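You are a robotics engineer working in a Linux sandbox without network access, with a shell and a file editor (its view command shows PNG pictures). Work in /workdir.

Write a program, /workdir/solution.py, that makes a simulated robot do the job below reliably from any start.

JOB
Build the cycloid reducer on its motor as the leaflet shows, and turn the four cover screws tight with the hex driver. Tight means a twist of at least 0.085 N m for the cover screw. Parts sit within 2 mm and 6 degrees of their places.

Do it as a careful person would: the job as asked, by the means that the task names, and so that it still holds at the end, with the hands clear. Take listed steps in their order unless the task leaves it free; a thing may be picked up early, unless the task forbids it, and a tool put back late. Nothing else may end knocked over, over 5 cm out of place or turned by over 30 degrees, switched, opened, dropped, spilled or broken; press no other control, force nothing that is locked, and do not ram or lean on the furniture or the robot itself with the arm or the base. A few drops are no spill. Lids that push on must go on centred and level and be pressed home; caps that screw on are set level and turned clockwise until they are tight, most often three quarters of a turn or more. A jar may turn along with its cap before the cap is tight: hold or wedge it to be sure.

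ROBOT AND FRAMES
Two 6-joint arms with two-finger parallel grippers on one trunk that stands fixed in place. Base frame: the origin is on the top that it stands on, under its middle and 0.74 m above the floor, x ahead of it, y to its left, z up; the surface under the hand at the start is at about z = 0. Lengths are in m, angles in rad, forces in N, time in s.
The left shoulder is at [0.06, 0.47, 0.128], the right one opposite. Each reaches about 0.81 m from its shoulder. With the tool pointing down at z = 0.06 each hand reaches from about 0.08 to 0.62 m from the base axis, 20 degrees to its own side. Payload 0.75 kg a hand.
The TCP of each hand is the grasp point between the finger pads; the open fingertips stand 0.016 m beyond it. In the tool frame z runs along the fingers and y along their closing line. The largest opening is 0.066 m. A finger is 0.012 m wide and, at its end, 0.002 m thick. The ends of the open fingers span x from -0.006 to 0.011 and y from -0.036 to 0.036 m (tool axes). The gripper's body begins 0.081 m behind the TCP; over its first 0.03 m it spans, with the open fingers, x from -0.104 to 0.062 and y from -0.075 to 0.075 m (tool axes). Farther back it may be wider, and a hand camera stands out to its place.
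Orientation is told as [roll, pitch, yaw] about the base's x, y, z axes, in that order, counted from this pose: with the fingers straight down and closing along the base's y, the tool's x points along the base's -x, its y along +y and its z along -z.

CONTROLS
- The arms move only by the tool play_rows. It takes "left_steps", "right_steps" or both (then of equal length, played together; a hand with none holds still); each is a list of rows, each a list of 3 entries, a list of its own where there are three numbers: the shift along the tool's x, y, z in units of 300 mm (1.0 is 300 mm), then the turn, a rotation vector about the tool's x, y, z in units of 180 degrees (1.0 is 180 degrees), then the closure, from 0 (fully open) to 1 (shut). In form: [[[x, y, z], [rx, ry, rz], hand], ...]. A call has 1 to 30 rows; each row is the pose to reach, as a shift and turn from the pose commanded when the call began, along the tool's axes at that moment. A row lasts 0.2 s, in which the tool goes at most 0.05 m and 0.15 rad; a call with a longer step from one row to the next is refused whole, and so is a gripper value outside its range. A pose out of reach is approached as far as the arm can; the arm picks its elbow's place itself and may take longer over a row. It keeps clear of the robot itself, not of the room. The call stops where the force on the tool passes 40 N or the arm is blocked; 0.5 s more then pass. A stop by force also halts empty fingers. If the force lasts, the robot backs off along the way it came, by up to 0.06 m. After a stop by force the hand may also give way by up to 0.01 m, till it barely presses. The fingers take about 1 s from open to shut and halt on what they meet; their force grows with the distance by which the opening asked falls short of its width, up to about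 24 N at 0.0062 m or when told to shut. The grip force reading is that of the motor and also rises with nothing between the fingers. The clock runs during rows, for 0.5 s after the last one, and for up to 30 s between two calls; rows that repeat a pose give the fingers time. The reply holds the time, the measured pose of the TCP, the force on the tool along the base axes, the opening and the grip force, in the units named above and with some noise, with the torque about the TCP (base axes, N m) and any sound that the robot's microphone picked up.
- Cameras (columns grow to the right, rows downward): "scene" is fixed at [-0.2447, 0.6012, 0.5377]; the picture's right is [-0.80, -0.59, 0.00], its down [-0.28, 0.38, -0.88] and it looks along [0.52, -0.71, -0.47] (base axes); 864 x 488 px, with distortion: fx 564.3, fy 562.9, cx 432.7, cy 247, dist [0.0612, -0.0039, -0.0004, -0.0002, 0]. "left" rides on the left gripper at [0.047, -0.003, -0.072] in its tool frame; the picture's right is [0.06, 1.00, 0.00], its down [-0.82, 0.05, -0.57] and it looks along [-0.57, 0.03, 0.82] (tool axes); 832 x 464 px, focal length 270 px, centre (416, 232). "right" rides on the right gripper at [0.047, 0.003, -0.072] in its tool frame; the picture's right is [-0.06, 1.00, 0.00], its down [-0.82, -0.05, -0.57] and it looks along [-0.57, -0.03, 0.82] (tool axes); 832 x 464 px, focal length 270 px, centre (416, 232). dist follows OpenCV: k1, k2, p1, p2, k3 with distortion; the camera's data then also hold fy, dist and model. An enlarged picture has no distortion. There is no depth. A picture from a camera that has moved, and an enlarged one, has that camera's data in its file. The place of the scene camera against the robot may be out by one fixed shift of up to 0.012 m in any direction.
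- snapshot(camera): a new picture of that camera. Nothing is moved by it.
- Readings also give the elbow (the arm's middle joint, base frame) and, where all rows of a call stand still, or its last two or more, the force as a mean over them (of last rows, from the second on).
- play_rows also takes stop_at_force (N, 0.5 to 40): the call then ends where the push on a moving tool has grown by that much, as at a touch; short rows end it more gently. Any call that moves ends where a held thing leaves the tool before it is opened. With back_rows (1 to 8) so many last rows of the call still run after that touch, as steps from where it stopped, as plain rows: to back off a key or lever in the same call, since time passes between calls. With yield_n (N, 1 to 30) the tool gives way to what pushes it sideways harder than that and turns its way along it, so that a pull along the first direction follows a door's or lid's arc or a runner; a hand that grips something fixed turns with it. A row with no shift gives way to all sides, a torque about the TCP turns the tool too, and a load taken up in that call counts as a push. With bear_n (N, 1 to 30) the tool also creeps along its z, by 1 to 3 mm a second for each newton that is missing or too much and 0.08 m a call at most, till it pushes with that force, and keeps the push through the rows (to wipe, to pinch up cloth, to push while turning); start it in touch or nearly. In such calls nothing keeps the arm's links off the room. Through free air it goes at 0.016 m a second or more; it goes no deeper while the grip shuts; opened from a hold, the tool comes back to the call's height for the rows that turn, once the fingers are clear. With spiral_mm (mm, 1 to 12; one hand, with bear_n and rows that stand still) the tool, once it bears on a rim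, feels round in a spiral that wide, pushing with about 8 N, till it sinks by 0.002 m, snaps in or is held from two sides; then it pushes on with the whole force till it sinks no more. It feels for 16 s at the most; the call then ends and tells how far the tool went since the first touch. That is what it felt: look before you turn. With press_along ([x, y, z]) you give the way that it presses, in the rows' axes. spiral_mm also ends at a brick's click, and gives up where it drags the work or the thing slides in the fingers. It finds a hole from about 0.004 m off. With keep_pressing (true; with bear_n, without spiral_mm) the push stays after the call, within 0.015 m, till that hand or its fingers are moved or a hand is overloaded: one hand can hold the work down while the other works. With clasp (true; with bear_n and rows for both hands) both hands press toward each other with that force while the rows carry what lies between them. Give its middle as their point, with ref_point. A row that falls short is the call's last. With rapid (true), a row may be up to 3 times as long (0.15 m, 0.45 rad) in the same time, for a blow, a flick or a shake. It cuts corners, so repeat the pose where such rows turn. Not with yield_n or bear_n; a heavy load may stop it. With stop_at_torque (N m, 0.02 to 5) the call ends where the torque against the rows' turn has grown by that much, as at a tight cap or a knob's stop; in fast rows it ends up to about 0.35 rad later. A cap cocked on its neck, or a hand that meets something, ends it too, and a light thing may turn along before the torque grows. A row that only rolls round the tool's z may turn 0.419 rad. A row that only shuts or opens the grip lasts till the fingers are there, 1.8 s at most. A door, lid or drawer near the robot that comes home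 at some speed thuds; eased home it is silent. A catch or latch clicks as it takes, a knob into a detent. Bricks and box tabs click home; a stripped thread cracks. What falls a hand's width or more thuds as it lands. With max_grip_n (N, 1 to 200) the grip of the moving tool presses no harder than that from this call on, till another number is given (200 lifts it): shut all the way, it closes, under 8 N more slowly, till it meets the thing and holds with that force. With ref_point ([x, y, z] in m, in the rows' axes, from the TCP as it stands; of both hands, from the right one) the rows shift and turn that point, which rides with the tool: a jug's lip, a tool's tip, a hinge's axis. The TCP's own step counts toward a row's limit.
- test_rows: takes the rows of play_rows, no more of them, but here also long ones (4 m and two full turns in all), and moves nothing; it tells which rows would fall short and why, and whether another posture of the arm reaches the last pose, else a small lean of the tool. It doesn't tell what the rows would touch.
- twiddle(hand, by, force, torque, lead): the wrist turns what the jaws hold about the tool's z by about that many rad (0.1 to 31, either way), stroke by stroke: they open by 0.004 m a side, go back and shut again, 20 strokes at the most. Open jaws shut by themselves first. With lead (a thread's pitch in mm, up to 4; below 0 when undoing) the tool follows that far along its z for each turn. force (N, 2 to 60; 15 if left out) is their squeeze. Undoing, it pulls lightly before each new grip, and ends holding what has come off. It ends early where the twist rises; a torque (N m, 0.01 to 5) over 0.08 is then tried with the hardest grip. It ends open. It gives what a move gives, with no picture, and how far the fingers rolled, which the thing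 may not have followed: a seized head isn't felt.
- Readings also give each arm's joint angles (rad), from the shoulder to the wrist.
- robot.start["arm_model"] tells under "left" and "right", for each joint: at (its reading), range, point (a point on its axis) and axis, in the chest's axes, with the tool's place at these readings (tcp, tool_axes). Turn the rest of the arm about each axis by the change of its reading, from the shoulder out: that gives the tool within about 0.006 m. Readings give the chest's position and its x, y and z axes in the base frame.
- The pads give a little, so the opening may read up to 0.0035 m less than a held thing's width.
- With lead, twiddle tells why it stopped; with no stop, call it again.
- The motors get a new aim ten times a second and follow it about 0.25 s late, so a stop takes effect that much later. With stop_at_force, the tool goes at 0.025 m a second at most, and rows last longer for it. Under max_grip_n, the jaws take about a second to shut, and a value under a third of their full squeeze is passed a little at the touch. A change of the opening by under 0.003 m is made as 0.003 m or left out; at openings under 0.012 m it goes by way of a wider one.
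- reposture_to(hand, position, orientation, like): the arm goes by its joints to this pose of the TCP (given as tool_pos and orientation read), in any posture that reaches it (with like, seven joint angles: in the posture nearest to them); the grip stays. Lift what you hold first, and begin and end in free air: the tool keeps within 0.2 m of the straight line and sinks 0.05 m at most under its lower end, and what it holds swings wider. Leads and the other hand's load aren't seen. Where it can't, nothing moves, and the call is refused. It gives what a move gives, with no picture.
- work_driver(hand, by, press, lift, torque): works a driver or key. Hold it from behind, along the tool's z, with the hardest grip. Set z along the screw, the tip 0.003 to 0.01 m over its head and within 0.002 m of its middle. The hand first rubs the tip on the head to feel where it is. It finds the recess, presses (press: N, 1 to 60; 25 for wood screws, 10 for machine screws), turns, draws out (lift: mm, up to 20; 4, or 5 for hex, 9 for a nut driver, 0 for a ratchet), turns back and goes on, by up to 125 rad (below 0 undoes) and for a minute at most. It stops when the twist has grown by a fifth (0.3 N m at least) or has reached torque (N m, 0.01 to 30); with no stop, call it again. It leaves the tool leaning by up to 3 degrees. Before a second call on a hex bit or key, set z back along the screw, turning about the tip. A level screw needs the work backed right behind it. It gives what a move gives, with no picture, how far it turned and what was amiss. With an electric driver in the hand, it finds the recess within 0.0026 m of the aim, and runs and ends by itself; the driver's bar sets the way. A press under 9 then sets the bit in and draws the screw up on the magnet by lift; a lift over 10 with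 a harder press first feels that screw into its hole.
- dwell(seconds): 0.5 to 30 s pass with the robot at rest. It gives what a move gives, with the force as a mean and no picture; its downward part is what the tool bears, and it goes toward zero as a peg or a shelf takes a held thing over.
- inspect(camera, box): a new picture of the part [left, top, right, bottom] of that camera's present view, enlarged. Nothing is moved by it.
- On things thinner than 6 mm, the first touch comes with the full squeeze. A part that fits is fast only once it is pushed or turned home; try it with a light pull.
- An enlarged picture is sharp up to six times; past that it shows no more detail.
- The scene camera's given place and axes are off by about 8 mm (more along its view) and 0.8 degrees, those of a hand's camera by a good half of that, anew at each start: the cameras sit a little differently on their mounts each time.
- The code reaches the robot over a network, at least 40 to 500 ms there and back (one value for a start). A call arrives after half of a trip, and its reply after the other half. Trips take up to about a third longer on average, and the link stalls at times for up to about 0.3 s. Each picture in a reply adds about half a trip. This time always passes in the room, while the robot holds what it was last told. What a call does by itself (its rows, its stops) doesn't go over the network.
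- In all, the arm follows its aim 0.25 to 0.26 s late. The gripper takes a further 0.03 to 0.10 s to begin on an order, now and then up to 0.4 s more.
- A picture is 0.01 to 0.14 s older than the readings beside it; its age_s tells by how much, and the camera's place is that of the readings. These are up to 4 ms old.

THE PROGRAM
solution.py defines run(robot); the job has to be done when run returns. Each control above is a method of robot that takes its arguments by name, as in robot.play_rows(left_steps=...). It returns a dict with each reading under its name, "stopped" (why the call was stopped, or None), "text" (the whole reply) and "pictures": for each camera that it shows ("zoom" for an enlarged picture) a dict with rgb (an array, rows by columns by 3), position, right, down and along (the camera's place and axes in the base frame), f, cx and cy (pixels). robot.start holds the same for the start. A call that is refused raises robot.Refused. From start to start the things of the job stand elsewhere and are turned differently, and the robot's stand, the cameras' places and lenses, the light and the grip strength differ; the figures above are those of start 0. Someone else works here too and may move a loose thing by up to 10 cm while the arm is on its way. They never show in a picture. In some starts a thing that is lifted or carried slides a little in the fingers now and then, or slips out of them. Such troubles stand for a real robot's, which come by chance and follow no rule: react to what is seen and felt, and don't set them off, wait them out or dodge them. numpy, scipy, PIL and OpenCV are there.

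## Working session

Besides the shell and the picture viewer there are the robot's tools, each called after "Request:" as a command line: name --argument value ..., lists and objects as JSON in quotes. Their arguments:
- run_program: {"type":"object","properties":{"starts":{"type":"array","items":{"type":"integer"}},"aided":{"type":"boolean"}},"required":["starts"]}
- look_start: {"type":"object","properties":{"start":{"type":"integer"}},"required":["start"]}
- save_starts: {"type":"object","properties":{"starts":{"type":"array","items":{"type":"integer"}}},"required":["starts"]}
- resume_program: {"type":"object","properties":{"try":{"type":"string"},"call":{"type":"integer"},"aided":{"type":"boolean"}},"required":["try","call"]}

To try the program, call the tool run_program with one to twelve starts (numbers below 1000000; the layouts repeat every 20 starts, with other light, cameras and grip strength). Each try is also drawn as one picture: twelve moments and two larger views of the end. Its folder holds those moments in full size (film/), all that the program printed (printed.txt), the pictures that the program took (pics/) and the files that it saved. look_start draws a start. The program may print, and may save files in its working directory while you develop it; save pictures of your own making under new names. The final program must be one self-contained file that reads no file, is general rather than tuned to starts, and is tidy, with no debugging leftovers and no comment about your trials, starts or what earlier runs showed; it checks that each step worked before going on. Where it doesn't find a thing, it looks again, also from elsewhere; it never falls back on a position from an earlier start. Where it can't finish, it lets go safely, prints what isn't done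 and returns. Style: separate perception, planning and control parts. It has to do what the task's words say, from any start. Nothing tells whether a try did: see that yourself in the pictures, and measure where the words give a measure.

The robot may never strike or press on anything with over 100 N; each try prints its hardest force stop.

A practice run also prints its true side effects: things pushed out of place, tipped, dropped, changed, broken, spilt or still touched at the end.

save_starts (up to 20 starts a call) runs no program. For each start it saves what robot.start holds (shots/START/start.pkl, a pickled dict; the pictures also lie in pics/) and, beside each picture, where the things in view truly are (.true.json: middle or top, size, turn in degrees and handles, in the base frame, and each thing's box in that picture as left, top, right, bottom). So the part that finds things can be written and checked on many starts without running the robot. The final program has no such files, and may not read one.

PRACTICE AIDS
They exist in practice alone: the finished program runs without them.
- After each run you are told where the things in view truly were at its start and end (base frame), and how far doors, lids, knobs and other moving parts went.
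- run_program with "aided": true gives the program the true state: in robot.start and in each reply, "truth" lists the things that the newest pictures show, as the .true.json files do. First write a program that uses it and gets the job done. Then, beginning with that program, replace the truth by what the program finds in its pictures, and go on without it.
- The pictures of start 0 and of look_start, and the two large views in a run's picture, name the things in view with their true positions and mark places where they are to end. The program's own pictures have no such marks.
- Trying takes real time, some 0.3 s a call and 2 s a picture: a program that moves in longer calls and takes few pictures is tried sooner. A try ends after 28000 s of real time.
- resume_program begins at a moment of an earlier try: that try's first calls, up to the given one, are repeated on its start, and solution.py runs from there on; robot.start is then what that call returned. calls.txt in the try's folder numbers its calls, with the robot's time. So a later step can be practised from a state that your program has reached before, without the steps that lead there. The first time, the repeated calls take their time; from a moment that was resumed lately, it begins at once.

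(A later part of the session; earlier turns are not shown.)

```bash
cd /workdir && cat src/f_arm.py src/g_cell.py
```

```text
# ======================================================================================
# Control: one arm with its hand and camera
# ======================================================================================


class Trouble(Exception):
    """A step did not go as planned."""


class Stopped(Trouble):
    """The robot ended a move early."""


class Arm:
    """Moves one arm.  Poses are those of the real fingers; aim is the pose last commanded, as it is read.

    load is the thing in the fingers and held its pose in the hand's frame.
    last_free is the last pose to which the hand was lowered without being held up.
    The place that comes with a picture is off from the readings by lens_shift, which is fixed in the base frame.
    """

    def __init__(self, robot, side):
        self.robot, self.side, self.chain = robot, side, Chain(side)
        self.note(robot.start)
        self.aim, self.sought, self.aim_known = self.chain.command(self.angles), self.angles, False
        self.closure, self.trim = 0.0, np.zeros(6)
        self.lens = View(robot.start["pictures"][side])
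        seat = np.array([47.5, -2.85 * self.chain.outward, -71.6]) * MM
        self.lens_shift = self.lens.camera[:3, 3] - apply(self.reading, seat)
        self.mount = self.given_mount = inverse(self.reading) @ shifted(self.lens.camera, -self.lens_shift)
        self.load, self.held, self.last_free, self.parked = None, None, None, False

    def note(self, reply):
        turn = Rotation.from_euler("xyz", reply[self.side + "_orientation"]).as_matrix() @ FINGERS_DOWN
        self.opening = reply[self.side + "_grip_width"]
        self.upthrust, self.twist = reply[self.side + "_force"][2], reply[self.side + "_torque"][2]
        self.angles = np.delete(reply[self.side + "_joint angles"], 2)
        self.read(pose(reply[self.side + "_tool_pos"], turn))
        return reply

    def read(self, reading):
        angles = self.chain.angles(reading)
        self.reading, self.angles = reading, self.angles if angles is None else angles

    @property
    def hand(self):
        return self.chain.true_hand(self.angles)

    def posture(self, hand):
        angles = self.chain.reach(hand)
        if angles is None:
            raise Trouble("a pose is beyond the %s arm's reach" % self.side)
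        return angles

    def play(self, aims, **options):
        """Commands these poses, in rows that are short enough."""
        rows = []
        for last, aim in zip([self.aim] + aims, aims):
            step = difference(aim, last)
            count = math.ceil(max(norm(step[:3]) / 0.048, norm(step[3:]) / 0.145, 1))
            rows += [between(last, aim, (k + 1) / count) for k in range(count)]
        while rows:
            twists = []
            while rows and len(twists) < 30 and (not twists or norm(twists[-1][3:]) < 2.6):
                last = rows.pop(0)
                twists.append(pose_twist(inverse(self.aim) @ last))
            steps = [[(twist[:3] / 0.3).tolist(), (twist[3:] / math.pi).tolist(), self.closure] for twist in twists]
            reply = self.note(self.robot.play_rows(**{self.side + "_steps": steps}, **options))
            self.aim = last
            if reply["stopped"] or "out of reach" in reply["text"]:
                self.aim = self.reading if "now the measured" in reply["text"] else self.chain.command(self.angles)
                self.sought, self.aim_known = self.angles, False
                raise Stopped(reply["stopped"] or "the %s arm fell short" % self.side)

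    def move(self, postures, press=0.0, point=(0, 0, 0), **options):
        """Goes through these joint angles row by row, making up for the joints' sag and friction."""
        aims = [self.chain.command(angles, np.clip((angles - earlier) / 0.002, -1, 1), force, point)
                for angles, earlier, force in zip(postures, [self.sought] * 3 + postures, press * np.ones(len(postures)))]
        self.sought, self.parked = postures[-1], False
        self.play([pose(aim[:3, 3] + self.trim[:3], rot(self.trim[3:]) @ aim[:3, :3]) for aim in aims], **options)

    def astray(self):
        """Whether, in free air, the hand is farther off its command than its soft joints explain."""
        off = difference(self.chain.hand(self.sought), self.reading) + self.trim
        return norm(off[:3]) > 0.01 or norm(off[3:]) > 2.5 * DEG

    def renew_aim(self):
        """Orders the present pose outright, so that the commanded pose is known."""
        aim = self.chain.command(self.angles)
        turn = Rotation.from_matrix(aim[:3, :3] @ FINGERS_DOWN).as_euler("xyz")
        self.note(self.robot.reposture_to(hand=self.side, position=aim[:3, 3].tolist(), orientation=turn.tolist(),
                                          like=np.insert(self.angles, 2, 0).tolist()))
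        self.aim, self.aim_known, self.sought = aim, True, self.angles

    def travel(self, obstacles, goal):
        """Goes to these joint angles round the obstacles."""
        if not self.aim_known or self.astray():  # an overload between calls resets the command without a word
            self.renew_aim()
        load = apply(self.held, self.load.kind.points) if self.load else None
        corners = plan_route(obstacles, self.chain, self.angles, goal, self.opening, load)
        if corners is None:
            raise Trouble("no clear way for the %s arm" % self.side)
        postures = [self.angles]
        for corner in corners:
            postures += row_steps(self.chain, postures[-1], corner) + [corner]
        self.sought, self.trim = self.angles, np.zeros(6)
        self.move(postures)

    def glide(self, hand, step=0.008, **options):
        """Goes straight to a pose, by at most this shift a row."""
        start = self.chain.true_hand(self.sought)
        way = difference(hand, start)
        count = math.ceil(max(norm(way[:3]) / step, norm(way[3:]) / 0.1, 1) - 1e-6)
        self.move([self.posture(between(start, hand, (k + 1) / count)) for k in range(count)], **options)

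    def rise(self, height):
        """Goes straight up, and toward the shoulder where the arm is too short for that."""
        self.glide(self.chain.true_hand(raised(self.chain, self.sought, height)))

    def sink(self, hand, height):
        """Comes down to this height over a pose by stages, and at each makes up for what the joints are off."""
        for extra, gain in ((0.009, 0.8), (0.004, 0.5), (0.0, 0.35)):
            goal = shifted(hand, (height + extra) * UP)
            self.sought = self.angles
            self.glide(goal, 0.003)
            self.trim += gain * difference(goal, self.hand)

    def height_over(self, hand):
        return self.hand[2, 3] - hand[2, 3]

    def lower(self, hand, beyond=0.0, step=0.003, firm=False):
        """Goes down to a pose, or that much beyond, or till it meets something; gives the height that is left."""
        height = min(self.chain.true_hand(self.sought)[2, 3] - hand[2, 3], self.height_over(hand) + 0.001)
        self.last_free, leeway = self.hand, 0.35 * firm * self.chain.backlash(self.angles)
        with contextlib.suppress(Stopped):
            while height > -beyond:
                height, before = max(height - step, -beyond), self.height_over(hand)
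                self.glide(shifted(hand, height * UP), 0.001)
                moved = before - self.height_over(hand) > 0.4 * step
                if moved:
                    self.last_free = self.hand
                if self.height_over(hand) - height > leeway + (step + 0.002 if moved else max(1.1 * step, 0.0026)):
                    break
        return self.height_over(hand)

    def circle(self, hand, point, radius, force):
        """Circles over a pose, at the present height, while this point of the hand presses straight down."""
        middle = shifted(hand, (self.height_over(hand) - 0.001) * UP)
        sizes = np.r_[np.linspace(0.3, 1, 6), np.ones(6), np.linspace(1, 0, 8)]
        self.move([self.posture(shifted(middle, size * radius * level(0.8 * k))) for k, size in enumerate(sizes)],
                  force, point)
        return self.height_over(hand)

    def push(self, hand, point):
        """Presses this point of the hand down toward a pose, the harder the less it gives."""
        force, enough = 8, 35
        with contextlib.suppress(Stopped):
            while force <= enough and self.upthrust < 33:
                before = self.height_over(hand)
                self.glide(shifted(hand, max(before - 0.003, 0) * UP), 0.001, press=force, point=point)
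                if before - self.height_over(hand) < 0.0015:
                    force += 3
                elif self.height_over(hand) < 0.002:
                    enough = min(force + 12, enough)

    def grip(self, opening):
        closure = float(np.clip(1 - opening / FULL_OPENING, 0, 1))
        if closure != self.closure:
            self.closure = closure
            self.play([self.aim])

    def picture(self, box):
        view = View(self.robot.inspect(camera=self.side, box=[float(edge) for edge in box])["pictures"]["zoom"])
        self.read(shifted(view.camera, -self.lens_shift) @ inverse(self.given_mount))
        view.camera = self.hand @ self.mount
        block_fingers(view, self.hand, self.opening)
        return view

    def look(self, point, radius):
        """An enlarged picture of what lies within radius of this point."""
        local = apply(inverse(self.hand @ self.mount), point)
        size = np.array([self.lens.width, self.lens.height])
        half = size / 2 / np.clip(size[1] / 2 * local[2] ** 2 / norm(local) / radius / self.lens.f, 1, 6)
        middle = np.clip(self.lens.pixels(local), half, size - half)
        return self.picture([*(middle - half), *(middle + half)])

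    def find_mount(self):
        """Finds the camera's seat on the hand from where it sees the open fingertips."""
        view = self.picture([187, 20, 645, 275.4])
        fit = fit_fingers(view, self.hand, self.opening)
        if fit.share > 0.8:
            self.mount = inverse(fit.pose) @ view.camera
        return fit.share > 0.8


# ======================================================================================
# Control: both arms in the scene, and going to look at things
# ======================================================================================


class Cell:
    """Both arms, what they know of the scene, and the hand poses at which something went wrong."""

    def __init__(self, robot):
        self.arms = [Arm(robot, "left"), Arm(robot, "right")]
        self.scene, self.setbacks, self.active = Scene(), [], self.arms[0]

    def planner(self, thing):
        return Planner(self.scene, self.arms, thing, self.setbacks)

    def park(self, arm):
        if not arm.parked:
            self.active = arm
            home = pose([0.3, 0.44 * arm.chain.outward, 0.32], hand_rotation(0))
            arm.travel(self.scene.obstacles(arm.load), arm.posture(home))
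            arm.parked = True

    def go(self, arm, angles):
        """Takes one arm to these joint angles, with the other out of its way."""
        self.park(self.arms[arm is self.arms[0]])
        self.active = arm
        arm.travel(self.scene.obstacles(arm.load), angles)


class Scout:
    """Takes the cameras to where they see what is needed, and keeps the scene up to date."""

    WIDE = [187, 0, 645, 255.4]
    FAR_VIEWS = [(0, -0.2, 0.27), (0.8, -0.1, 0.27), (-0.8, -0.1, 0.27), (0, -0.5, 0.29)]
    NEAR_VIEWS = [(0, -0.6, 0.19), (0.7, -0.5, 0.2), (1.2, -0.6, 0.19), (1.6, 0, 0.19), (0.5, 0.3, 0.2), (0, 0, 0.17),
                  (-0.5, 0.3, 0.2), (-1.6, 0, 0.19), (-1.2, -0.6, 0.19), (-0.7, -0.5, 0.2)]

    def __init__(self, cell):
        self.cell, self.scene, self.calibration, self.surveys = cell, cell.scene, None, 0

    def survey(self):
        """Pictures of the whole bench, each time from other places, as (arm, joint angles, view)."""
        aside, self.surveys = (0, 0.06, -0.03, 0.12)[self.surveys % 4], self.surveys + 1
        shots = []
        for arm in sorted(self.cell.arms, key=lambda arm: arm.parked):
            for angles in survey_postures(arm.chain, aside):
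                self.cell.go(arm, angles)
                arm.grip(FULL_OPENING)
                view = arm.picture(self.WIDE)
                shots.append((arm, arm.angles, view))
        return shots

    @staticmethod
    def views(shots):
        """The views, placed by what is known of the arms by now."""
        for arm, angles, view in shots:
            view.camera = arm.chain.true_hand(angles) @ arm.mount
        return [view for _, _, view in shots]

    def find_mount(self, arm):
        for x, y in ((0.3, 0.44), (0.24, 0.3), (0.34, 0.34), (0.2, 0.2), (0.3, 0.2)):
            self.cell.go(arm, arm.posture(pose([x, y * arm.chain.outward, 0.32], hand_rotation(0, 0.15))))
            if arm.find_mount():
                return
        raise Trouble("the %s camera doesn't make out its fingers" % arm.side)

    def calibrate(self, arm, motor, vantages):
        """Looks at the motor, believed to be at this pose, from several sides; tells how often it was made out."""
        shape, obstacles, before = motor_shape(), self.scene.obstacles(), self.calibration.count(arm.chain)
        for yaw, pitch, distance in vantages:
            rotation = hand_rotation(heading(motor[:3, 3] - arm.chain.shoulder) + yaw, pitch)
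            angles = vantage(arm.chain, arm.mount, motor[:3, 3], rotation, distance)
            if strain(arm.chain, angles) < 0.5 and obstacles.arm_gap(arm.chain, angles, FULL_OPENING) > 0.015:
                self.cell.go(arm, angles)
                reach, sweep = ((0.055, 6.2), (0.02, 0.2), (0.008, 0.1))[min(self.calibration.count(arm.chain), 2)]
                view = arm.look(motor[:3, 3], 0.067 + reach)
                fit = fit_motor(view, shape, motor, reach, sweep)
                if fit.share > 0.45:
                    self.calibration.add(arm.chain, arm.angles, fit)
                    motor = self.calibration.motor
        return self.calibration.count(arm.chain) - before

    def get_bearings(self):
        """Finds the cameras' seats, the arms' errors, the fixtures and the parts."""
        arms = self.cell.arms
        self.calibration = Calibration([arm.chain for arm in arms])
        for arm in arms:
            self.find_mount(arm)
        for _ in range(2):
            shots = self.survey()
            for _, place in spot(self.views(shots), "motor")[:2]:
                for arm in sorted(arms, key=lambda arm: arm.parked):
                    if self.calibration.count(arm.chain) < 2:
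                        known = self.calibration.motor
                        self.calibrate(arm, shifted(place, PLATE_HEIGHT * UP) if known is None else known, self.FAR_VIEWS)
            if all(self.calibration.count(arm.chain) for arm in arms) and self.scene.find_fixtures(self.views(shots)):
                break
        else:
            raise Trouble("the motor, the driver, the rack or the leaflet was not found")
        self.scene.fixtures["motor"] = self.calibration.motor
        if not all([self.calibrate(arm, self.calibration.motor, self.NEAR_VIEWS) for arm in arms]):
            raise Trouble("the motor was not made out from close by")
        self.scene.fixtures["motor"] = self.calibration.motor
        self.scene.find_fixtures(self.views(shots))
        self.scene.find_parts(self.views(shots))

    def face(self, thing, preferred=None):
        """Takes an arm to where it has a free view of a thing; gives that arm."""
        kind, obstacles = thing.kind, self.scene.obstacles()
        pitches = (-0.75, -0.6, -0.45) if kind in (FLANGE, DRIVER) else (0, -0.2, 0.2, -0.4, 0.4, -0.6)
        point = obstacles.above(np.array([*thing.middle[:2], apply(thing.pose, kind.points)[:, 2].max()]))
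        for arm in sorted(self.cell.arms, key=lambda arm: (arm is not preferred, norm(arm.chain.shoulder - point))):
            angles = choose_vantage(obstacles, arm, point, 0.13 + 1.2 * min(kind.size, 0.05), pitches, self.cell.setbacks)
            if angles is not None:
                self.cell.go(arm, angles)
                arm.grip(FULL_OPENING)
                return arm
        raise Trouble("no clear view of the %s" % kind.name)

    def observe(self, thing, preferred=None):
        """Measures the pose of a thing that rests somewhere."""
        kind = thing.kind
        fit = fit_fallen(self.face(thing, preferred).look(thing.middle, kind.size + 0.014), kind, thing.pose, 0.012)
        if fit.share < 0.55:
            thing.doubts += 1
            raise Trouble("the %s is not where it was seen" % kind.name)
        thing.pose = shifted(fit.pose, max(-apply(fit.pose, kind.points)[:, 2].min(), 0) * UP)

    def check_hold(self, arm):
        """Measures how the load lies in the fingers."""
        kind = arm.load.kind
        view = arm.look(apply(arm.hand @ arm.held, kind.middle), kind.size + 0.008)
        for play in (1, 2.5, 5)[:3 if kind is DRIVER else 2]:
            fit = fit_held(view, kind, arm.hand, arm.held, play)
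            if fit.share > (0.6 if kind is DRIVER else 0.7):
                break
        if fit.share < (0.42 if kind is FLANGE else 0.5):
            raise Trouble("the %s does not lie in the fingers as it should" % kind.name)
        arm.held = inverse(arm.hand) @ fit.pose

    @staticmethod
    def look_past_load(arm, point, radius):
        view = arm.look(point, radius)
        for block in placed(arm.load.kind.slabs, arm.hand @ arm.held) if arm.load else ():
            view.block(view.project(slab_points([block])), view.f / 150)
        return view

    def sight(self, arm, seat):
        """The pose of a seat on the motor, as this arm finds it in its present posture."""
        motor = self.scene.fixtures["motor"]
        fit = fit_assembly(self.look_past_load(arm, apply(motor, seat[:3, 3]), 0.055), self.scene.assembly(), motor)
        return (fit.pose if fit.share > 0.4 and fit.count > 100 else motor) @ seat

    def sight_hole(self, arm, seat):
        """The pose of a screw's seat, going by the hole in the cover."""
        seen = self.sight(arm, seat)
        mouth = apply(seen, (COVER_TOP - seat[2, 3]) * UP)
        fit = fit_hole(self.look_past_load(arm, mouth, 0.012), mouth, 0.0012)
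        shift = fit.pose[:3, 3] - mouth
        return shifted(seen, shift) if fit.share > 0.6 and fit.count > 20 and norm(shift) < 0.0018 else seen
```

```bash
cd /workdir && cat src/h_fit.py src/e2_scene.py
```

```text
# ======================================================================================
# Control: taking, setting down and fitting
# ======================================================================================


class Fitter:
    """Moves things with the fingers."""

    def __init__(self, cell, scout):
        self.cell, self.scene, self.scout = cell, cell.scene, scout

    def take(self, arm, thing, grasp):
        kind, opening = thing.kind, grasp.width + PLAY
        clear = apply(thing.pose, kind.points)[:, 2].max() - apply(thing.pose @ grasp.hand, TIP_CORNERS)[:, 2].min() + 0.003
        hover = max(HOVER, clear + 0.014)
        arm.grip(opening)
        self.cell.go(arm, arm.posture(shifted(thing.pose @ grasp.hand, hover * UP)))
        fit = fit_resting(arm.look(thing.middle, kind.size + 0.008), kind, thing.pose, 0.005)
        if fit.share < (0.35 if kind is DRIVER else 0.5):
            raise Trouble("the %s is not under the fingers" % kind.name)
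        thing.pose = fit.pose
        hand = thing.pose @ grasp.hand
        arm.sink(hand, clear)
        if arm.lower(hand, 0.001 if kind is SCREW else 0.0, firm=True) > 0.004:
            raise Trouble("the fingers met something above the %s" % kind.name)
        held = inverse(arm.hand) @ thing.pose
        arm.grip(0)
        if not min(kind.width, grasp.width) - 0.0035 < arm.opening < grasp.width + 0.0025:
            raise Trouble("the fingers missed the %s" % kind.name)
        arm.load, arm.held = thing, shifted(held, (0, inverse(grasp.hand)[1, 3] - held[1, 3], 0))
        thing.seated = False
        if kind is BEARING and thing.on_motor:  # caught askew, it would lift the flange: turn it level first
            righted = turned(thing.pose, thing.middle, rot_vector(turn_onto(thing.pose[:3, 2], UP)))
            arm.glide(shifted(righted, 0.007 * UP) @ inverse(arm.held), 0.001)
        arm.rise(hover)

    def release(self, arm):
        """Eases the push, lets the load go where it is, and draws back."""
        sought = arm.chain.true_hand(arm.sought)
        arm.glide(shifted(sought, max(arm.hand[2, 3] - sought[2, 3] - 0.0007, 0) * UP))
        thing, arm.load = arm.load, None
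        thing.pose = arm.hand @ arm.held
        arm.grip(arm.opening + PLAY)
        tips = apply(arm.hand, TIP_CORNERS)[:, 2].min()
        arm.rise(max(HOVER, apply(thing.pose, thing.kind.points)[:, 2].max() - tips + 0.015))

    def set_down(self, arm, target):
        """Sets the load down on the bench in this pose."""
        thing, hand = arm.load, target @ inverse(arm.held)
        self.cell.go(arm, arm.posture(shifted(hand, HOVER * UP)))
        arm.sink(hand, 0.006)
        arm.lower(hand, 0.002)
        self.release(arm)
        thing.pose = target

    @staticmethod
    def coax(arm, hand, slack):
        """Lowers the load to this pose of the hand, circling where it catches; tells whether it got there."""
        if arm.load.kind is SCREW:
            return arm.lower(hand, 0.001, 0.002) <= slack
        efforts, left, tries = ((0.0025, 5), (0.003, 8)), arm.lower(hand), 0
        while left > slack and tries < len(efforts):
            before, left, tries = left, arm.circle(hand, arm.held[:3, 3], *efforts[tries]), tries + 1
            if before - left > 0.002:
                left, tries = arm.lower(hand), 0
        return left <= slack

    def insert(self, arm, seat, place):
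        """Lowers the load to its place on the motor, trying round about where it does not go in; gives its pose."""
        aim, holds = Aim(0.7 * MM), []
        for _ in range(12):
            self.scout.check_hold(arm)
            holds.append(arm.held)
            if seat.kind is SCREW and angle_between(holds[0][:3, 2], arm.held[:3, 2]) > 7 * DEG:
                raise Trouble("the screw has turned in the fingers")
            target = (self.scout.sight_hole if seat.kind is SCREW else self.scout.sight)(arm, place)
            hand = shifted(target, aim.shift) @ inverse(arm.held)
            arm.sink(hand, seat.entry + 0.003)
            if self.coax(arm, hand, seat.slack):
                return target
            aim.learn(apply(arm.last_free, arm.held[:3, 3]) - target[:3, 3], False)
            arm.glide(shifted(hand, seat.rise * UP))
        raise Trouble("the %s does not go in" % seat.kind.name)

    @staticmethod
    def centre_ring(arm, hand):
        """Circles with the bearing on the end of its shaft till it is past the chamfer."""
        for radius, force in ((0.002, 5), (0.003, 7), (0.0035, 9)):
            if arm.circle(hand, arm.held[:3, 3], radius, force) < 0.026:
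                break

    def press_home(self, thing, seat):
        """Pushes a ring down its shaft with both fingertips, one on its high side; gives the arm that did it."""
        slant = thing.pose[:3, 2] * (1, 1, 0)
        targets = [(20 * abs(slant @ target[:3, 0]), target) for target in (seat @ turn for turn in thing.kind.turns())]
        plan = self.cell.planner(thing).press(targets, 0.032)
        if plan.arm is None:
            raise Trouble("no arm can press the %s" % thing.kind.name)
        arm, left = plan.arm, apply(thing.pose, thing.kind.points)[:, 2].max() - thing.kind.height - seat[2, 3]
        self.cell.go(arm, arm.posture(shifted(plan.target @ plan.grasp.hand, (left + HOVER) * UP)))
        arm.grip(plan.grasp.width)
        hand = self.scout.sight(arm, inverse(self.scene.fixtures["motor"]) @ plan.target) @ plan.grasp.hand
        arm.sink(hand, left + 0.004)
        arm.lower(hand)
        arm.push(hand, TIP_CORNERS.mean(0))
        arm.glide(shifted(hand, (arm.height_over(hand) + HOVER) * UP), 0.005)
        return arm

    def true_cam(self):
        """Looks whether the disc has turned the cam on its shaft, and nudges the disc sideways till it is true."""
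        disc, seat = self.scene.seated(DISC)[0], self.scene.fixtures["motor"] @ CAM_SEAT
        targets = [seat @ pose(-0.005 * UP, rot_z(turn)) for turn in (0, -0.4, 0.4)]
        plan = self.cell.planner(disc).press([(0.0, target) for target in targets], DISC.width + PLAY)
        if plan.arm is None:
            raise Trouble("no arm can reach the cam")
        arm, grasp = plan.arm, inverse(seat) @ plan.target @ plan.grasp.hand
        self.cell.go(arm, arm.posture(shifted(seat @ grasp, HOVER * UP)))
        arm.grip(plan.grasp.width)
        seat, reaches = self.scout.sight(arm, CAM_SEAT), {1: 0.0035, -1: 0.0035}
        hand = seat @ grasp
        for tries in range(16):
            twist = cam_twist(arm.look(apply(seat, CAM.height * UP), 0.015), seat)
            if abs(twist) < (2.5 + 0.12 * tries) * DEG:
                return arm.rise(HOVER)
            if not tries:
                arm.sink(hand, 0.008)
                arm.lower(hand)
            way = 1 if twist < 0 else -1
            reaches[way] += 0.0004
            arm.move([arm.posture(shifted(hand, way * share * reaches[way] * hand[:3, 1]))
                      for share in (0.4, 0.7, 0.9, 1, 1, 1, 0.5, 0, 0)])
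        raise Trouble("the cam does not turn")

    def settle(self, arm, thing, seat, target):
        """Looks at a part that was let go over its seat, pressing it if it is the bearing; True once it is home."""
        kind, motor = thing.kind, self.scene.fixtures["motor"]
        for _ in range(5):
            fit = fit_placed(arm.look(apply(target, kind.middle), kind.size + 0.012), kind, target, seat.slack)
            if fit.share < (0.6 if kind is SCREW else 0.4):
                if kind is SCREW:
                    thing.pose = kind.resting(apply(target, (COVER_TOP - seat.pose[2, 3]) * UP), 0, kind.tilts[0])
                return False
            thing.pose, off = fit.pose, inverse(target) @ fit.pose
            slant = angle_between(off[:3, 2], UP)
            if off[2, 3] < 0.0015 and slant < (7 if kind is SCREW else 5) * DEG:
                twist = heading(off[:3, 0]) if kind.period else 0.0
                thing.pose, thing.seated = motor @ seat.pose @ pose(rotation=rot_z(twist)), True
            if thing.seated or kind is not BEARING or slant > 12 * DEG:
                return thing.seated
            arm = self.press_home(thing, target)
        raise Trouble("the bearing does not go down")

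    def fetch(self, seat):
        """Takes up a part for this seat, by way of better places on the bench if need be; gives its target."""
        motor = self.scene.fixtures["motor"]
        target, rise = motor @ seat.pose, seat.rise
        plans = [(self.cell.planner(thing).direct(target, rise), thing) for thing in self.scene.loose(seat.kind)]
        plan, thing = min(plans, key=lambda pair: (not pair[1].on_motor, pair[0].cost))
        for _ in range(4):
            self.scout.observe(thing, plan.arm)
            plan, final = self.cell.planner(thing).plan(target, rise)
            if plan.arm is None:
                break
            self.take(plan.arm, thing, plan.grasp)
            if final:
                self.cell.go(plan.arm, plan.arm.posture(shifted(plan.target, rise * UP) @ inverse(plan.arm.held)))
                return plan.arm, inverse(motor) @ plan.target
            self.set_down(plan.arm, plan.target)
        raise Trouble("no way to bring the %s to its seat" % seat.kind.name)

    def fit(self, seat):
        """Brings a part to its seat, unless one turns out to be there already, and makes sure that it is home."""
        for thing in self.scene.loose(seat.kind):
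            if thing.on_motor:
                arm = self.scout.face(thing)
                if self.settle(arm, thing, seat, self.scout.sight(arm, seat.pose)):
                    return
        arm, place = self.fetch(seat)
        thing, target = arm.load, self.insert(arm, seat, place)
        if seat.kind is BEARING:
            self.centre_ring(arm, target @ inverse(arm.held))
        self.release(arm)
        if not self.settle(arm, thing, seat, target):
            raise Trouble("the %s is not on its seat" % seat.kind.name)

# ======================================================================================
# Planning: what stands where
# ======================================================================================

MOTOR_SLABS = ([slab(-60, -49, 2, (84, 64)), slab(-49, 0, 8, (55, 55)), slab(0, 16, 5), slab(0, 27, 3)]
               + [slab(0, 21, 3, at=at) for at in PINS] + [slab(0, 29, 9, at=at) for at in POSTS])
RACK_SLABS = [slab(0, 16, 0, (80, 12)), slab(0, 4, 0, (91, 12))]
STAND_SLABS = [slab(0, 45, 0, (18, 18)), slab(0, 4, 0, (31, 18))]
LEAFLET_SLABS = [(pose([0.094, 0, 0.121], rot_y(28.5 * DEG)), np.array([0.025, 0.218, 0.154]), 0.0),
                 slab(0, 120, 0, (60, 218), (135, 0))]
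UNKNOWN_SLABS = [slab(0, 150, 0, (400, 600), (400, 0)), slab(0, 280, 0, (140, 600), (700, 0))]
ROBOT_SLABS = ([slab(0, 44, 50), slab(0, 102, 36), (pose([-0.093, 0, 0.4], rot_y(-0.3)), np.array([0, 0, 0.33]), 0.02)]
               + [slab(0, high, radius, at=(60, y)) for high, radius in ((24, 110), (104, 86), (155, 54)) for y in (-470, 470)])


STAND_DEPTH = 0.041
COVER_TOP = 0.0327
TIGHT_HEIGHT = COVER_TOP - 0.016
CAM_SEAT = pose([0.003, 0, 0])


class Seat:
    """A part's place in the motor's frame.  It may first meet something at entry above there,
    and the fingers have to bring it to within slack.  It is looked at from rise above."""

    def __init__(self, kind, placement, entry, slack=0.0025):
        self.kind, self.pose, self.entry, self.slack = kind, placement, entry, slack
        self.rise = entry + (0.024 if kind is SCREW else 0.018)


def placed(slabs, placement):
    return [(placement @ middle, half, radius) for middle, half, radius in slabs]


class Thing:
    """A part or the driver; doubts counts how often it was not found at its pose."""

    def __init__(self, kind, placement, seated=False):
        self.kind, self.pose, self.seated, self.tight, self.doubts = kind, placement, seated, False, 0

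    @property
    def middle(self):
        return apply(self.pose, self.kind.middle)

    @property
    def top(self):
        return apply(self.pose, self.kind.height * UP)

    @property
    def on_motor(self):
        return self.middle[2] > PLATE_HEIGHT


class Scene:
    """The fixtures, by name, and the loose and the fitted things."""

    SLABS = {"motor": MOTOR_SLABS, "rack": RACK_SLABS, "stand": STAND_SLABS, "leaflet": LEAFLET_SLABS,
             "unknown": UNKNOWN_SLABS}

    def __init__(self):
        self.fixtures, self.things, self.tool = {"unknown": pose()}, [], None

    def seated(self, kind):
        return [thing for thing in self.things if thing.kind is kind and thing.seated]

    def loose(self, kind):
        return [thing for thing in self.things if thing.kind is kind and not thing.seated]

    def obstacles(self, without=None, things=True):
        slabs = list(ROBOT_SLABS)
        for name, placement in self.fixtures.items():
            slabs += placed(self.SLABS[name], placement)
        for thing in self.things if things else ():
            if thing is not without:
                slabs += placed(thing.kind.slabs, thing.pose)
        return Obstacles(slabs)

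    def next_seat(self, kind):
        count = len(self.seated(kind))
        if kind is ROLLER:
            return Seat(kind, pose([*PINS[count] * MM, 0]), 0.021)
        if kind is CAM:
            return Seat(kind, CAM_SEAT, 0.027)
        if kind is DISC:
            return Seat(kind, CAM_SEAT @ pose(rotation=rot_z(30 * DEG)), 0.021)
        if kind is FLANGE:
            return Seat(kind, pose(0.0005 * UP, rot_z(30 * DEG)), 0.021)
        if kind is BEARING:
            return Seat(kind, pose(0.022 * UP), 0.029, 0.031)
        if kind is COVER:
            return Seat(kind, pose(0.026 * UP), 0.025, 0.0015)
        return Seat(kind, pose([*POSTS[count] * MM, 0.023]), 0.010)

    def assembly(self):
        """The shape of the motor with what has been fitted to it, screws apart."""
        shape = motor_shape()
        for thing in self.things:
            if thing.seated and thing.kind not in (SCREW, DRIVER):
                shape.add(thing.kind.shape, inverse(self.fixtures["motor"]) @ thing.pose)
        return shape

    def find_fixtures(self, views):
        """Takes the rack, the leaflet and the driver in its stand from views of the bench; True if all were seen."""
        names = ["rack", "leaflet"]
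        found = {name: spot(views, name) for name in [*names, "driver"]}
        if not all(found.values()):
            return False
        self.fixtures.pop("unknown", None)
        self.fixtures.update({name: found[name][0][1] for name in names})
        place = found["driver"][0][1][:3, 3]
        self.fixtures["stand"] = pose(place, self.fixtures["rack"][:3, :3])
        self.tool = Thing(DRIVER, pose(place + 0.004 * UP), seated=True)
        self.things = [self.tool]
        return True

    def find_parts(self, views):
        """Replaces the loose parts by those that the views show: taken together, or if need be one by one."""
        self.things = [thing for thing in self.things if thing.seated or (thing.on_motor and thing.doubts < 2)]
        for groups in ([views], [[view] for view in views]):
            cover = self.obstacles()
            for kind in PARTS:
                if self.missing(kind) and (len(groups) == 1 or not self.loose(kind)):
                    hits = [(*hit, group) for group in groups for hit in spot(group, kind.name)]
                    for _, found, group in sorted(hits, key=lambda hit: -hit[0]):
                        self.admit(kind, found, group, cover)

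    def missing(self, kind):
        return kind.count - sum(thing.kind is kind for thing in self.things)

    def admit(self, kind, found, views, cover):
        """Adds a part that was spotted in these views, unless it is known or they can't see that place."""
        point = found[:3, 3] + 0.007 * UP
        eyes = [view.camera[:3, 3] for view in views if view.shows(view.project(point))[0]]
        known = any(norm((thing.middle - point)[:2]) < kind.size for thing in self.loose(kind))
        if kind is ROLLER:  # the rack and the stand have its colour
            brass = Obstacles(placed(RACK_SLABS, self.fixtures["rack"]) + placed(STAND_SLABS, self.fixtures["stand"]))
            known |= brass.distances(found[None, :3, 3] + 0.002 * UP).min() < 0.004
        if self.missing(kind) and not known and not all(cover.hides(point, eye) for eye in eyes):
            place = self.obstacles(things=False).support(point)
            self.things.append(Thing(kind, kind.resting(place, heading(found[:3, 0]), kind.tilts[0])))
```

```bash
cd /workdir && cat dev.py | head -150; grep -n "TROUBLE\|TEXT" runs/075_start174/log.txt | cut -c1-220 | head -50
```

```text
"""dev harness: logs, overlays, resumable state"""
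import os,sys,pickle,time,traceback,copy
import sol
from sol import *
from s3 import NAMES
np.set_printoptions(linewidth=200,suppress=True,precision=1)
def mmdeg(t): return np.round(np.asarray(t)*[1000,1000,1000,57.3,57.3,57.3],1)
G=dict(calls=0,t=0,truth=[],n=0,depth=0,t0=time.time(),reply=None,trouble=0)
def log(*a):
    if G.get('quiet') and a[0]=='sink': return
    with open('log.txt','a') as f: print('[%d %.0fs]'%(G['calls'],G['t'])+' '*G['depth'],*a,file=f)
class Spy:
    def __init__(s,r): s.r=r;s.start=r.start;s.Refused=r.Refused
    def __getattr__(s,k):
        if k.startswith('__'): raise AttributeError(k)
        def f(**kw):
            if time.time()-G['t0']>G.get('max_real',4000): raise SystemExit_()
            G['calls']+=1;r=getattr(s.r,k)(**kw);G['t']=r.get('time',G['t'])
            if 'truth' in r and r.get('pictures'): G['truth']=r['truth']
            if 'left_force' in r: G['reply']=r
            x=[l for l in r['text'].split('\n') if l and not l.startswith(('stops so far','time','left_','right_','chest','left joints','right joints'))]
            if x and k!='inspect': log('TEXT',k,' | '.join(x)[:300])
            return r
        return f
def overlay(view,shape,T,im=None,col=(255,0,255),r=12):
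    im=view.rgb[...,::-1].copy() if im is None else im
    cs,_=cv2.findContours(view.blocked,cv2.RETR_LIST,cv2.CHAIN_APPROX_SIMPLE);cv2.drawContours(im,cs,-1,(0,160,255),1)
    _,px,_=visible_edges(view,shape,T)
    for u in px: cv2.circle(im,tuple(np.round((u-0.5)*16).astype(int).tolist()),r,col,-1,cv2.LINE_AA,4)
    return im
def vstate(s):
    d={k:v for k,v in s.__dict__.items() if k not in('colours','_blurred','rgb','blocked')}
    d['jpg']=cv2.imencode('.jpg',s.rgb,[1,97,cv2.IMWRITE_JPEG_SAMPLING_FACTOR,cv2.IMWRITE_JPEG_SAMPLING_FACTOR_444])[1];d['png']=cv2.imencode('.png',s.blocked)[1];return d
def vload(s,d):
    s.__dict__.update(d);s.rgb=cv2.imdecode(s.__dict__.pop('jpg'),1);s.blocked=cv2.imdecode(s.__dict__.pop('png'),0);s._blurred={}
View.__getstate__=vstate;View.__setstate__=vload
def kind_named(n): return getattr(sol,n.upper())
Kind.__reduce__=lambda s:(kind_named,(s.name,))
def terr(kind,T):
    c=apply(T,kind.middle);ts=[t for t in G['truth'] if NAMES.get(t['name'])==kind.name]
    if not ts: return ''
    t=min(ts,key=lambda t:norm(c-t['centre']));s='true-err %s'%((c-t['centre'])*1000)
    if kind.period and kind is not DRIVER: s+=' yaw %.1f'%(wrap(heading(T[:3,0])-(t['yaw']+{'cam':0,'cover':0}.get(kind.name,30))*DEG,kind.period)/DEG)
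    return s+' tilt %s'%t['tilt']
nest=[0]
def spyfit(name,describe):
    old=getattr(sol,name)
    def f(*a,**kw):
        nest[0]+=1;t=time.process_time()
        try: r=old(*a,**kw)
        finally: nest[0]-=1
        if nest[0]==0:
            G['n']+=1;view,shape,guess,kind=describe(*a);os.makedirs('fits',exist_ok=True);fn='fits/%03d_%s%s'%(G['n'],name[4:],'_'+kind.name if kind else '')
            cv2.imwrite(fn+'.jpg',overlay(view,shape,r.pose));pickle.dump((name,a,kw,r.pose,G['truth']),open(fn+'.pkl','wb'))
            c=kind.middle if kind else np.zeros(3)
            log(fn[5:],'%.2f/%d'%(r.share,r.count),mmdeg(difference(r.pose@pose(c),guess@pose(c))),terr(kind,r.pose) if kind else '','%.1fs'%(time.process_time()-t))
        return r
    setattr(sol,name,f)
def spy(cls,name,before=None,after=None):
    old=getattr(cls,name)
    def f(*a,**kw):
        if before: log(name,before(*a,**kw))
        G['depth']+=1
        try: r=old(*a,**kw)
        finally: G['depth']-=1
        if after: log(name,'->',after(r,*a,**kw))
        return r
    setattr(cls,name,f)
def force(A): return 'F%s'%G['reply'][A.side+'_force']
def lean(H): return 'lean %.0f'%(math.acos(min(1,-H[2,2]))/DEG)
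def install():
    spyfit('fit_fingers',lambda v,h,o:(v,finger_shape(o),h,None))
    spyfit('fit_motor',lambda v,s,g,*r:(v,s,g,None))
    spyfit('fit_resting',lambda v,k,p,*a:(v,k.shape_at(p),p,k))
    spyfit('fit_fallen',lambda v,k,p,*a:(v,k.shape_at(p),p,k))
    spyfit('fit_placed',lambda v,k,p,*a:(v,k.shape_at(p),p,k))
    spyfit('fit_held',lambda v,k,h,g,*a:(v,held_screw_shape() if k is SCREW else k.shape,h@g,k))
    spyfit('fit_assembly',lambda v,s,m,*a:(v,s,m,None))
    spyfit('fit_seated',lambda v,k,s,*a:(v,head_shape() if k is SCREW else k.shape,s,k))
    spy(Arm,'sink',after=lambda r,A,H,h:'%s trim %s'%(mmdeg(difference(A.hand,shifted(H,h*UP))),A.trim[:3]*1000))
    spy(Arm,'renew_aim',lambda A:'known %s %s'%(A.aim_known,mmdeg(difference(A.chain.hand(A.sought),A.reading)+A.trim)))
    spy(Arm,'lower',after=lambda r,A,H,*a,**k:'%s %s'%(mmdeg(difference(A.hand,H)),force(A)))
    spy(Arm,'circle',after=lambda r,A,H,*a:'%s %s %s'%(mmdeg(difference(A.hand,H)),force(A),a[1:]))
    spy(Arm,'push',after=lambda r,A,H,*a:'%s %s'%(mmdeg(difference(A.hand,H)),force(A)))
    spy(Fitter,'take',lambda s,A,t,g:'%s %s at %s %s cost %.1f'%(A.side,t.kind.name,np.round(t.middle*1000),lean(t.pose@g.hand),g.cost),lambda r,s,A,*a:'w %.1f'%(A.opening*1000))
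    spy(Fitter,'set_down',lambda s,A,T:T[:3,3]*1000)
    spy(Fitter,'insert',lambda s,A,*a:'%s %s'%(A.side,lean(A.hand)))
    spy(Fitter,'press_home',lambda s,t,*a:'',lambda r,*a:r.side)
    spy(Fitter,'fit',lambda s,seat:'===== %s %d'%(seat.kind.name,len(s.scene.seated(seat.kind))))
    spy(Scene,'find_parts',after=lambda r,s,v:'%s'%{k.name:len(s.loose(k)) for k in PARTS if s.loose(k)})
    spy(Scene,'find_fixtures',after=lambda r,s,v:'%s %s'%(r,{k:(np.round(p[:2,3]*1000).tolist(),round(heading(p[:3,0])/DEG)) for k,p in s.fixtures.items()}))
    def tz(top): return [t['foot_top_z'][1] for t in G['truth'] if t['name']=='cover screw' and norm(np.array(t['centre'][:2])-top[:2])<.018]
    def ty(top): return [t['yaw'] for t in G['truth'] if t['name']=='cover screw' and norm(np.array(t['centre'][:2])-top[:2])<.018]
    def hd(s): return mmdeg(pose_twist(inverse(s.first_hold)@s.arm.held))
    oldpo=Driver.poise
    def poise(s,p,y):
        G['quiet']=1
        try: oldpo(s,p,y)
        finally: G['quiet']=0
        G['poised']=s.tip-p
    Driver.poise=poise
    oldpk=Driver.set_bit
    def set_bit(s,k):
        top=k.top;m=s.aim.shift;y0=k.yaw;r=oldpk(s,k)
        log('peck yaw %.0f (%s) aim %s poised %s tip %s %s left %.1f T %s held %s %s hy %.0f'%(y0/DEG,[round(wrap(y0-(y+30)*DEG,SIXTH)/DEG) for y in ty(top)],m[:2]*1000,G['poised'][:2]*1000,(s.tip-top)*1000,'in' if r else 'OUT',k.left*1000,tz(top),hd(s),tq(s.arm),heading(s.arm.hand[:3,1])/DEG));return r
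    Driver.set_bit=set_bit
    def tq(A): return 'Q%.2f'%G['reply'][A.side+'_torque'][2]
    oldre=Driver.resists
    def resists(s):
        r=oldre(s);G.setdefault('steps',[]).append('%.2f%s'%(s.arm.twist,'!'*bool(r)));return r
    Driver.resists=resists
    spy(Driver,'turn',after=lambda r,s,k,e:'%.0f tip %s %s %s'%(e/DEG,(s.tip-k.top)*1000,('STOP yaw %.0f turned %.0f'%(k.yaw/DEG,k.turned/DEG))*r,' '.join(G.pop('steps',[]))))
    spy(Aim,'learn',lambda s,sh,e:'' if 0 else '%s %s'%(s.shift[:2]*1000,sh[:2]*1000)) if G.get('aims') else 0
    spy(Driver,'sight',after=lambda r,s,sc,*y:'left %.1f T %s'%(r.left*1000,tz(r.top)))
    spy(Driver,'enter_stand',lambda s,m,y:'seen-rest %s'%((m-apply(s.scene.tool.pose,STAND_DEPTH*UP))*1000),lambda r,s,m,y:'shift %s tip %s hy %.0f'%((r-m)*1000,(s.tip-m)*1000,heading(s.arm.hand[:3,1])/DEG))
    spyfit('fit_hole',lambda v,m,r:(v,Shape(0.3).ring(3.4,0),pose(m),None))
    oldct=sol.cam_twist
    def cam_twist(v,seat):
        r=oldct(v,seat);G['n']+=1;fn='fits/%03d_camtwist'%G['n'];P=seat@pose(rotation=rot_z(r))
        cv2.imwrite(fn+'.jpg',overlay(v,CAM.shape,P));pickle.dump(('cam_twist',(v,seat),{},P,G['truth']),open(fn+'.pkl','wb'))
        log(fn[5:],'%.1f'%(r/DEG),'true',[wrap(t['yaw']+90,360) for t in G['truth'] if NAMES.get(t['name'])=='cam']);return r
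    sol.cam_twist=cam_twist
    spy(Driver,'stow',lambda s:'')
    spy(Driver,'draw_out',lambda s,k:'',lambda r,s,k:'tip %s %s'%((s.tip-k.top)*1000,force(s.arm)))
    spy(Driver,'tighten',lambda s,sc:'===== %d left'%len(sc))
    old=Job.back_off
    def back_off(s):
        G['trouble']+=1;log('TROUBLE',repr(sys.exc_info()[1]));
        if G['trouble']>G.get('max_trouble',99): raise SystemExit_()
        return old(s)
    Job.back_off=back_off
    oldp=Job.persist
    def persist(s,step,tries):
        r=s.robot;s.robot=None
        for A in s.cell.arms: A.robot=None
        pickle.dump((s,G['n']),open('state_%d.pkl'%G['calls'],'wb'));s.robot=r
        for A in s.cell.arms: A.robot=r
        if G.get('until') and G['until'](s): raise SystemExit_()
        return oldp(s,step,tries)
    Job.persist=persist
class SystemExit_(Exception): pass
def go(robot,state=None,body=None,**kw):
    G.update(kw,t0=time.time());install();robot=Spy(robot)
    try:
        if state is None: body(Job(robot)) if body else sol.run(robot)
        else:
            job,G['n']=pickle.load(open(state,'rb'));job.robot=robot
            for A in job.cell.arms: A.robot=robot
            job.driver.__dict__={**Driver(job.cell,job.scout,job.fitter).__dict__,**job.driver.__dict__}
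            job.__dict__.setdefault('cam_true',True);Thing.doubts=0;Arm.lens_shift=np.zeros(3)
112:[292 408s] TROUBLE Trouble('the fingers missed the roller')
419:[1149 1792s]   TEXT play_rows stopped in row 3 (right hand): the torque grew by the amount asked; the commanded pose is now the measured one
448:[1195 1863s] TROUBLE Trouble('the driver does not go down in its stand')
467:[1236 1925s] TROUBLE Trouble('the driver does not lie in the fingers as it should')
564:[1521 2394s] TROUBLE Trouble('the driver does not lie in the fingers as it should')
569:[1524 2402s] TROUBLE Trouble('the driver does not lie in the fingers as it should')
582:[1544 2429s] TROUBLE Trouble('the driver does not lie in the fingers as it should')
740:[1870 2830s] TROUBLE Trouble('the driver does not lie in the fingers as it should')
748:[1881 2858s]    TEXT play_rows stopped in row 10 (right hand): the force on the tool passed its limit at 40 N (the readings are from after the stop); the commanded pose is now the measured one
749:[1881 2858s] TROUBLE Stopped('stopped in row 10 (right hand): the force on the tool passed its limit at 40 N (the readings are from after the stop); the commanded pose is now the measured one')
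756:[1885 2862s] TROUBLE Trouble('the driver does not lie in the fingers as it should')
762:[1888 2869s] TROUBLE Trouble('the driver does not lie in the fingers as it should')
768:[1891 2876s] TROUBLE Trouble('the driver does not lie in the fingers as it should')
774:[1894 2884s] TROUBLE Trouble('the driver does not lie in the fingers as it should')
780:[1897 2890s] TROUBLE Trouble('the driver does not lie in the fingers as it should')
786:[1900 2898s] TROUBLE Trouble('the driver does not lie in the fingers as it should')
792:[1903 2905s] TROUBLE Trouble('the driver does not lie in the fingers as it should')
```

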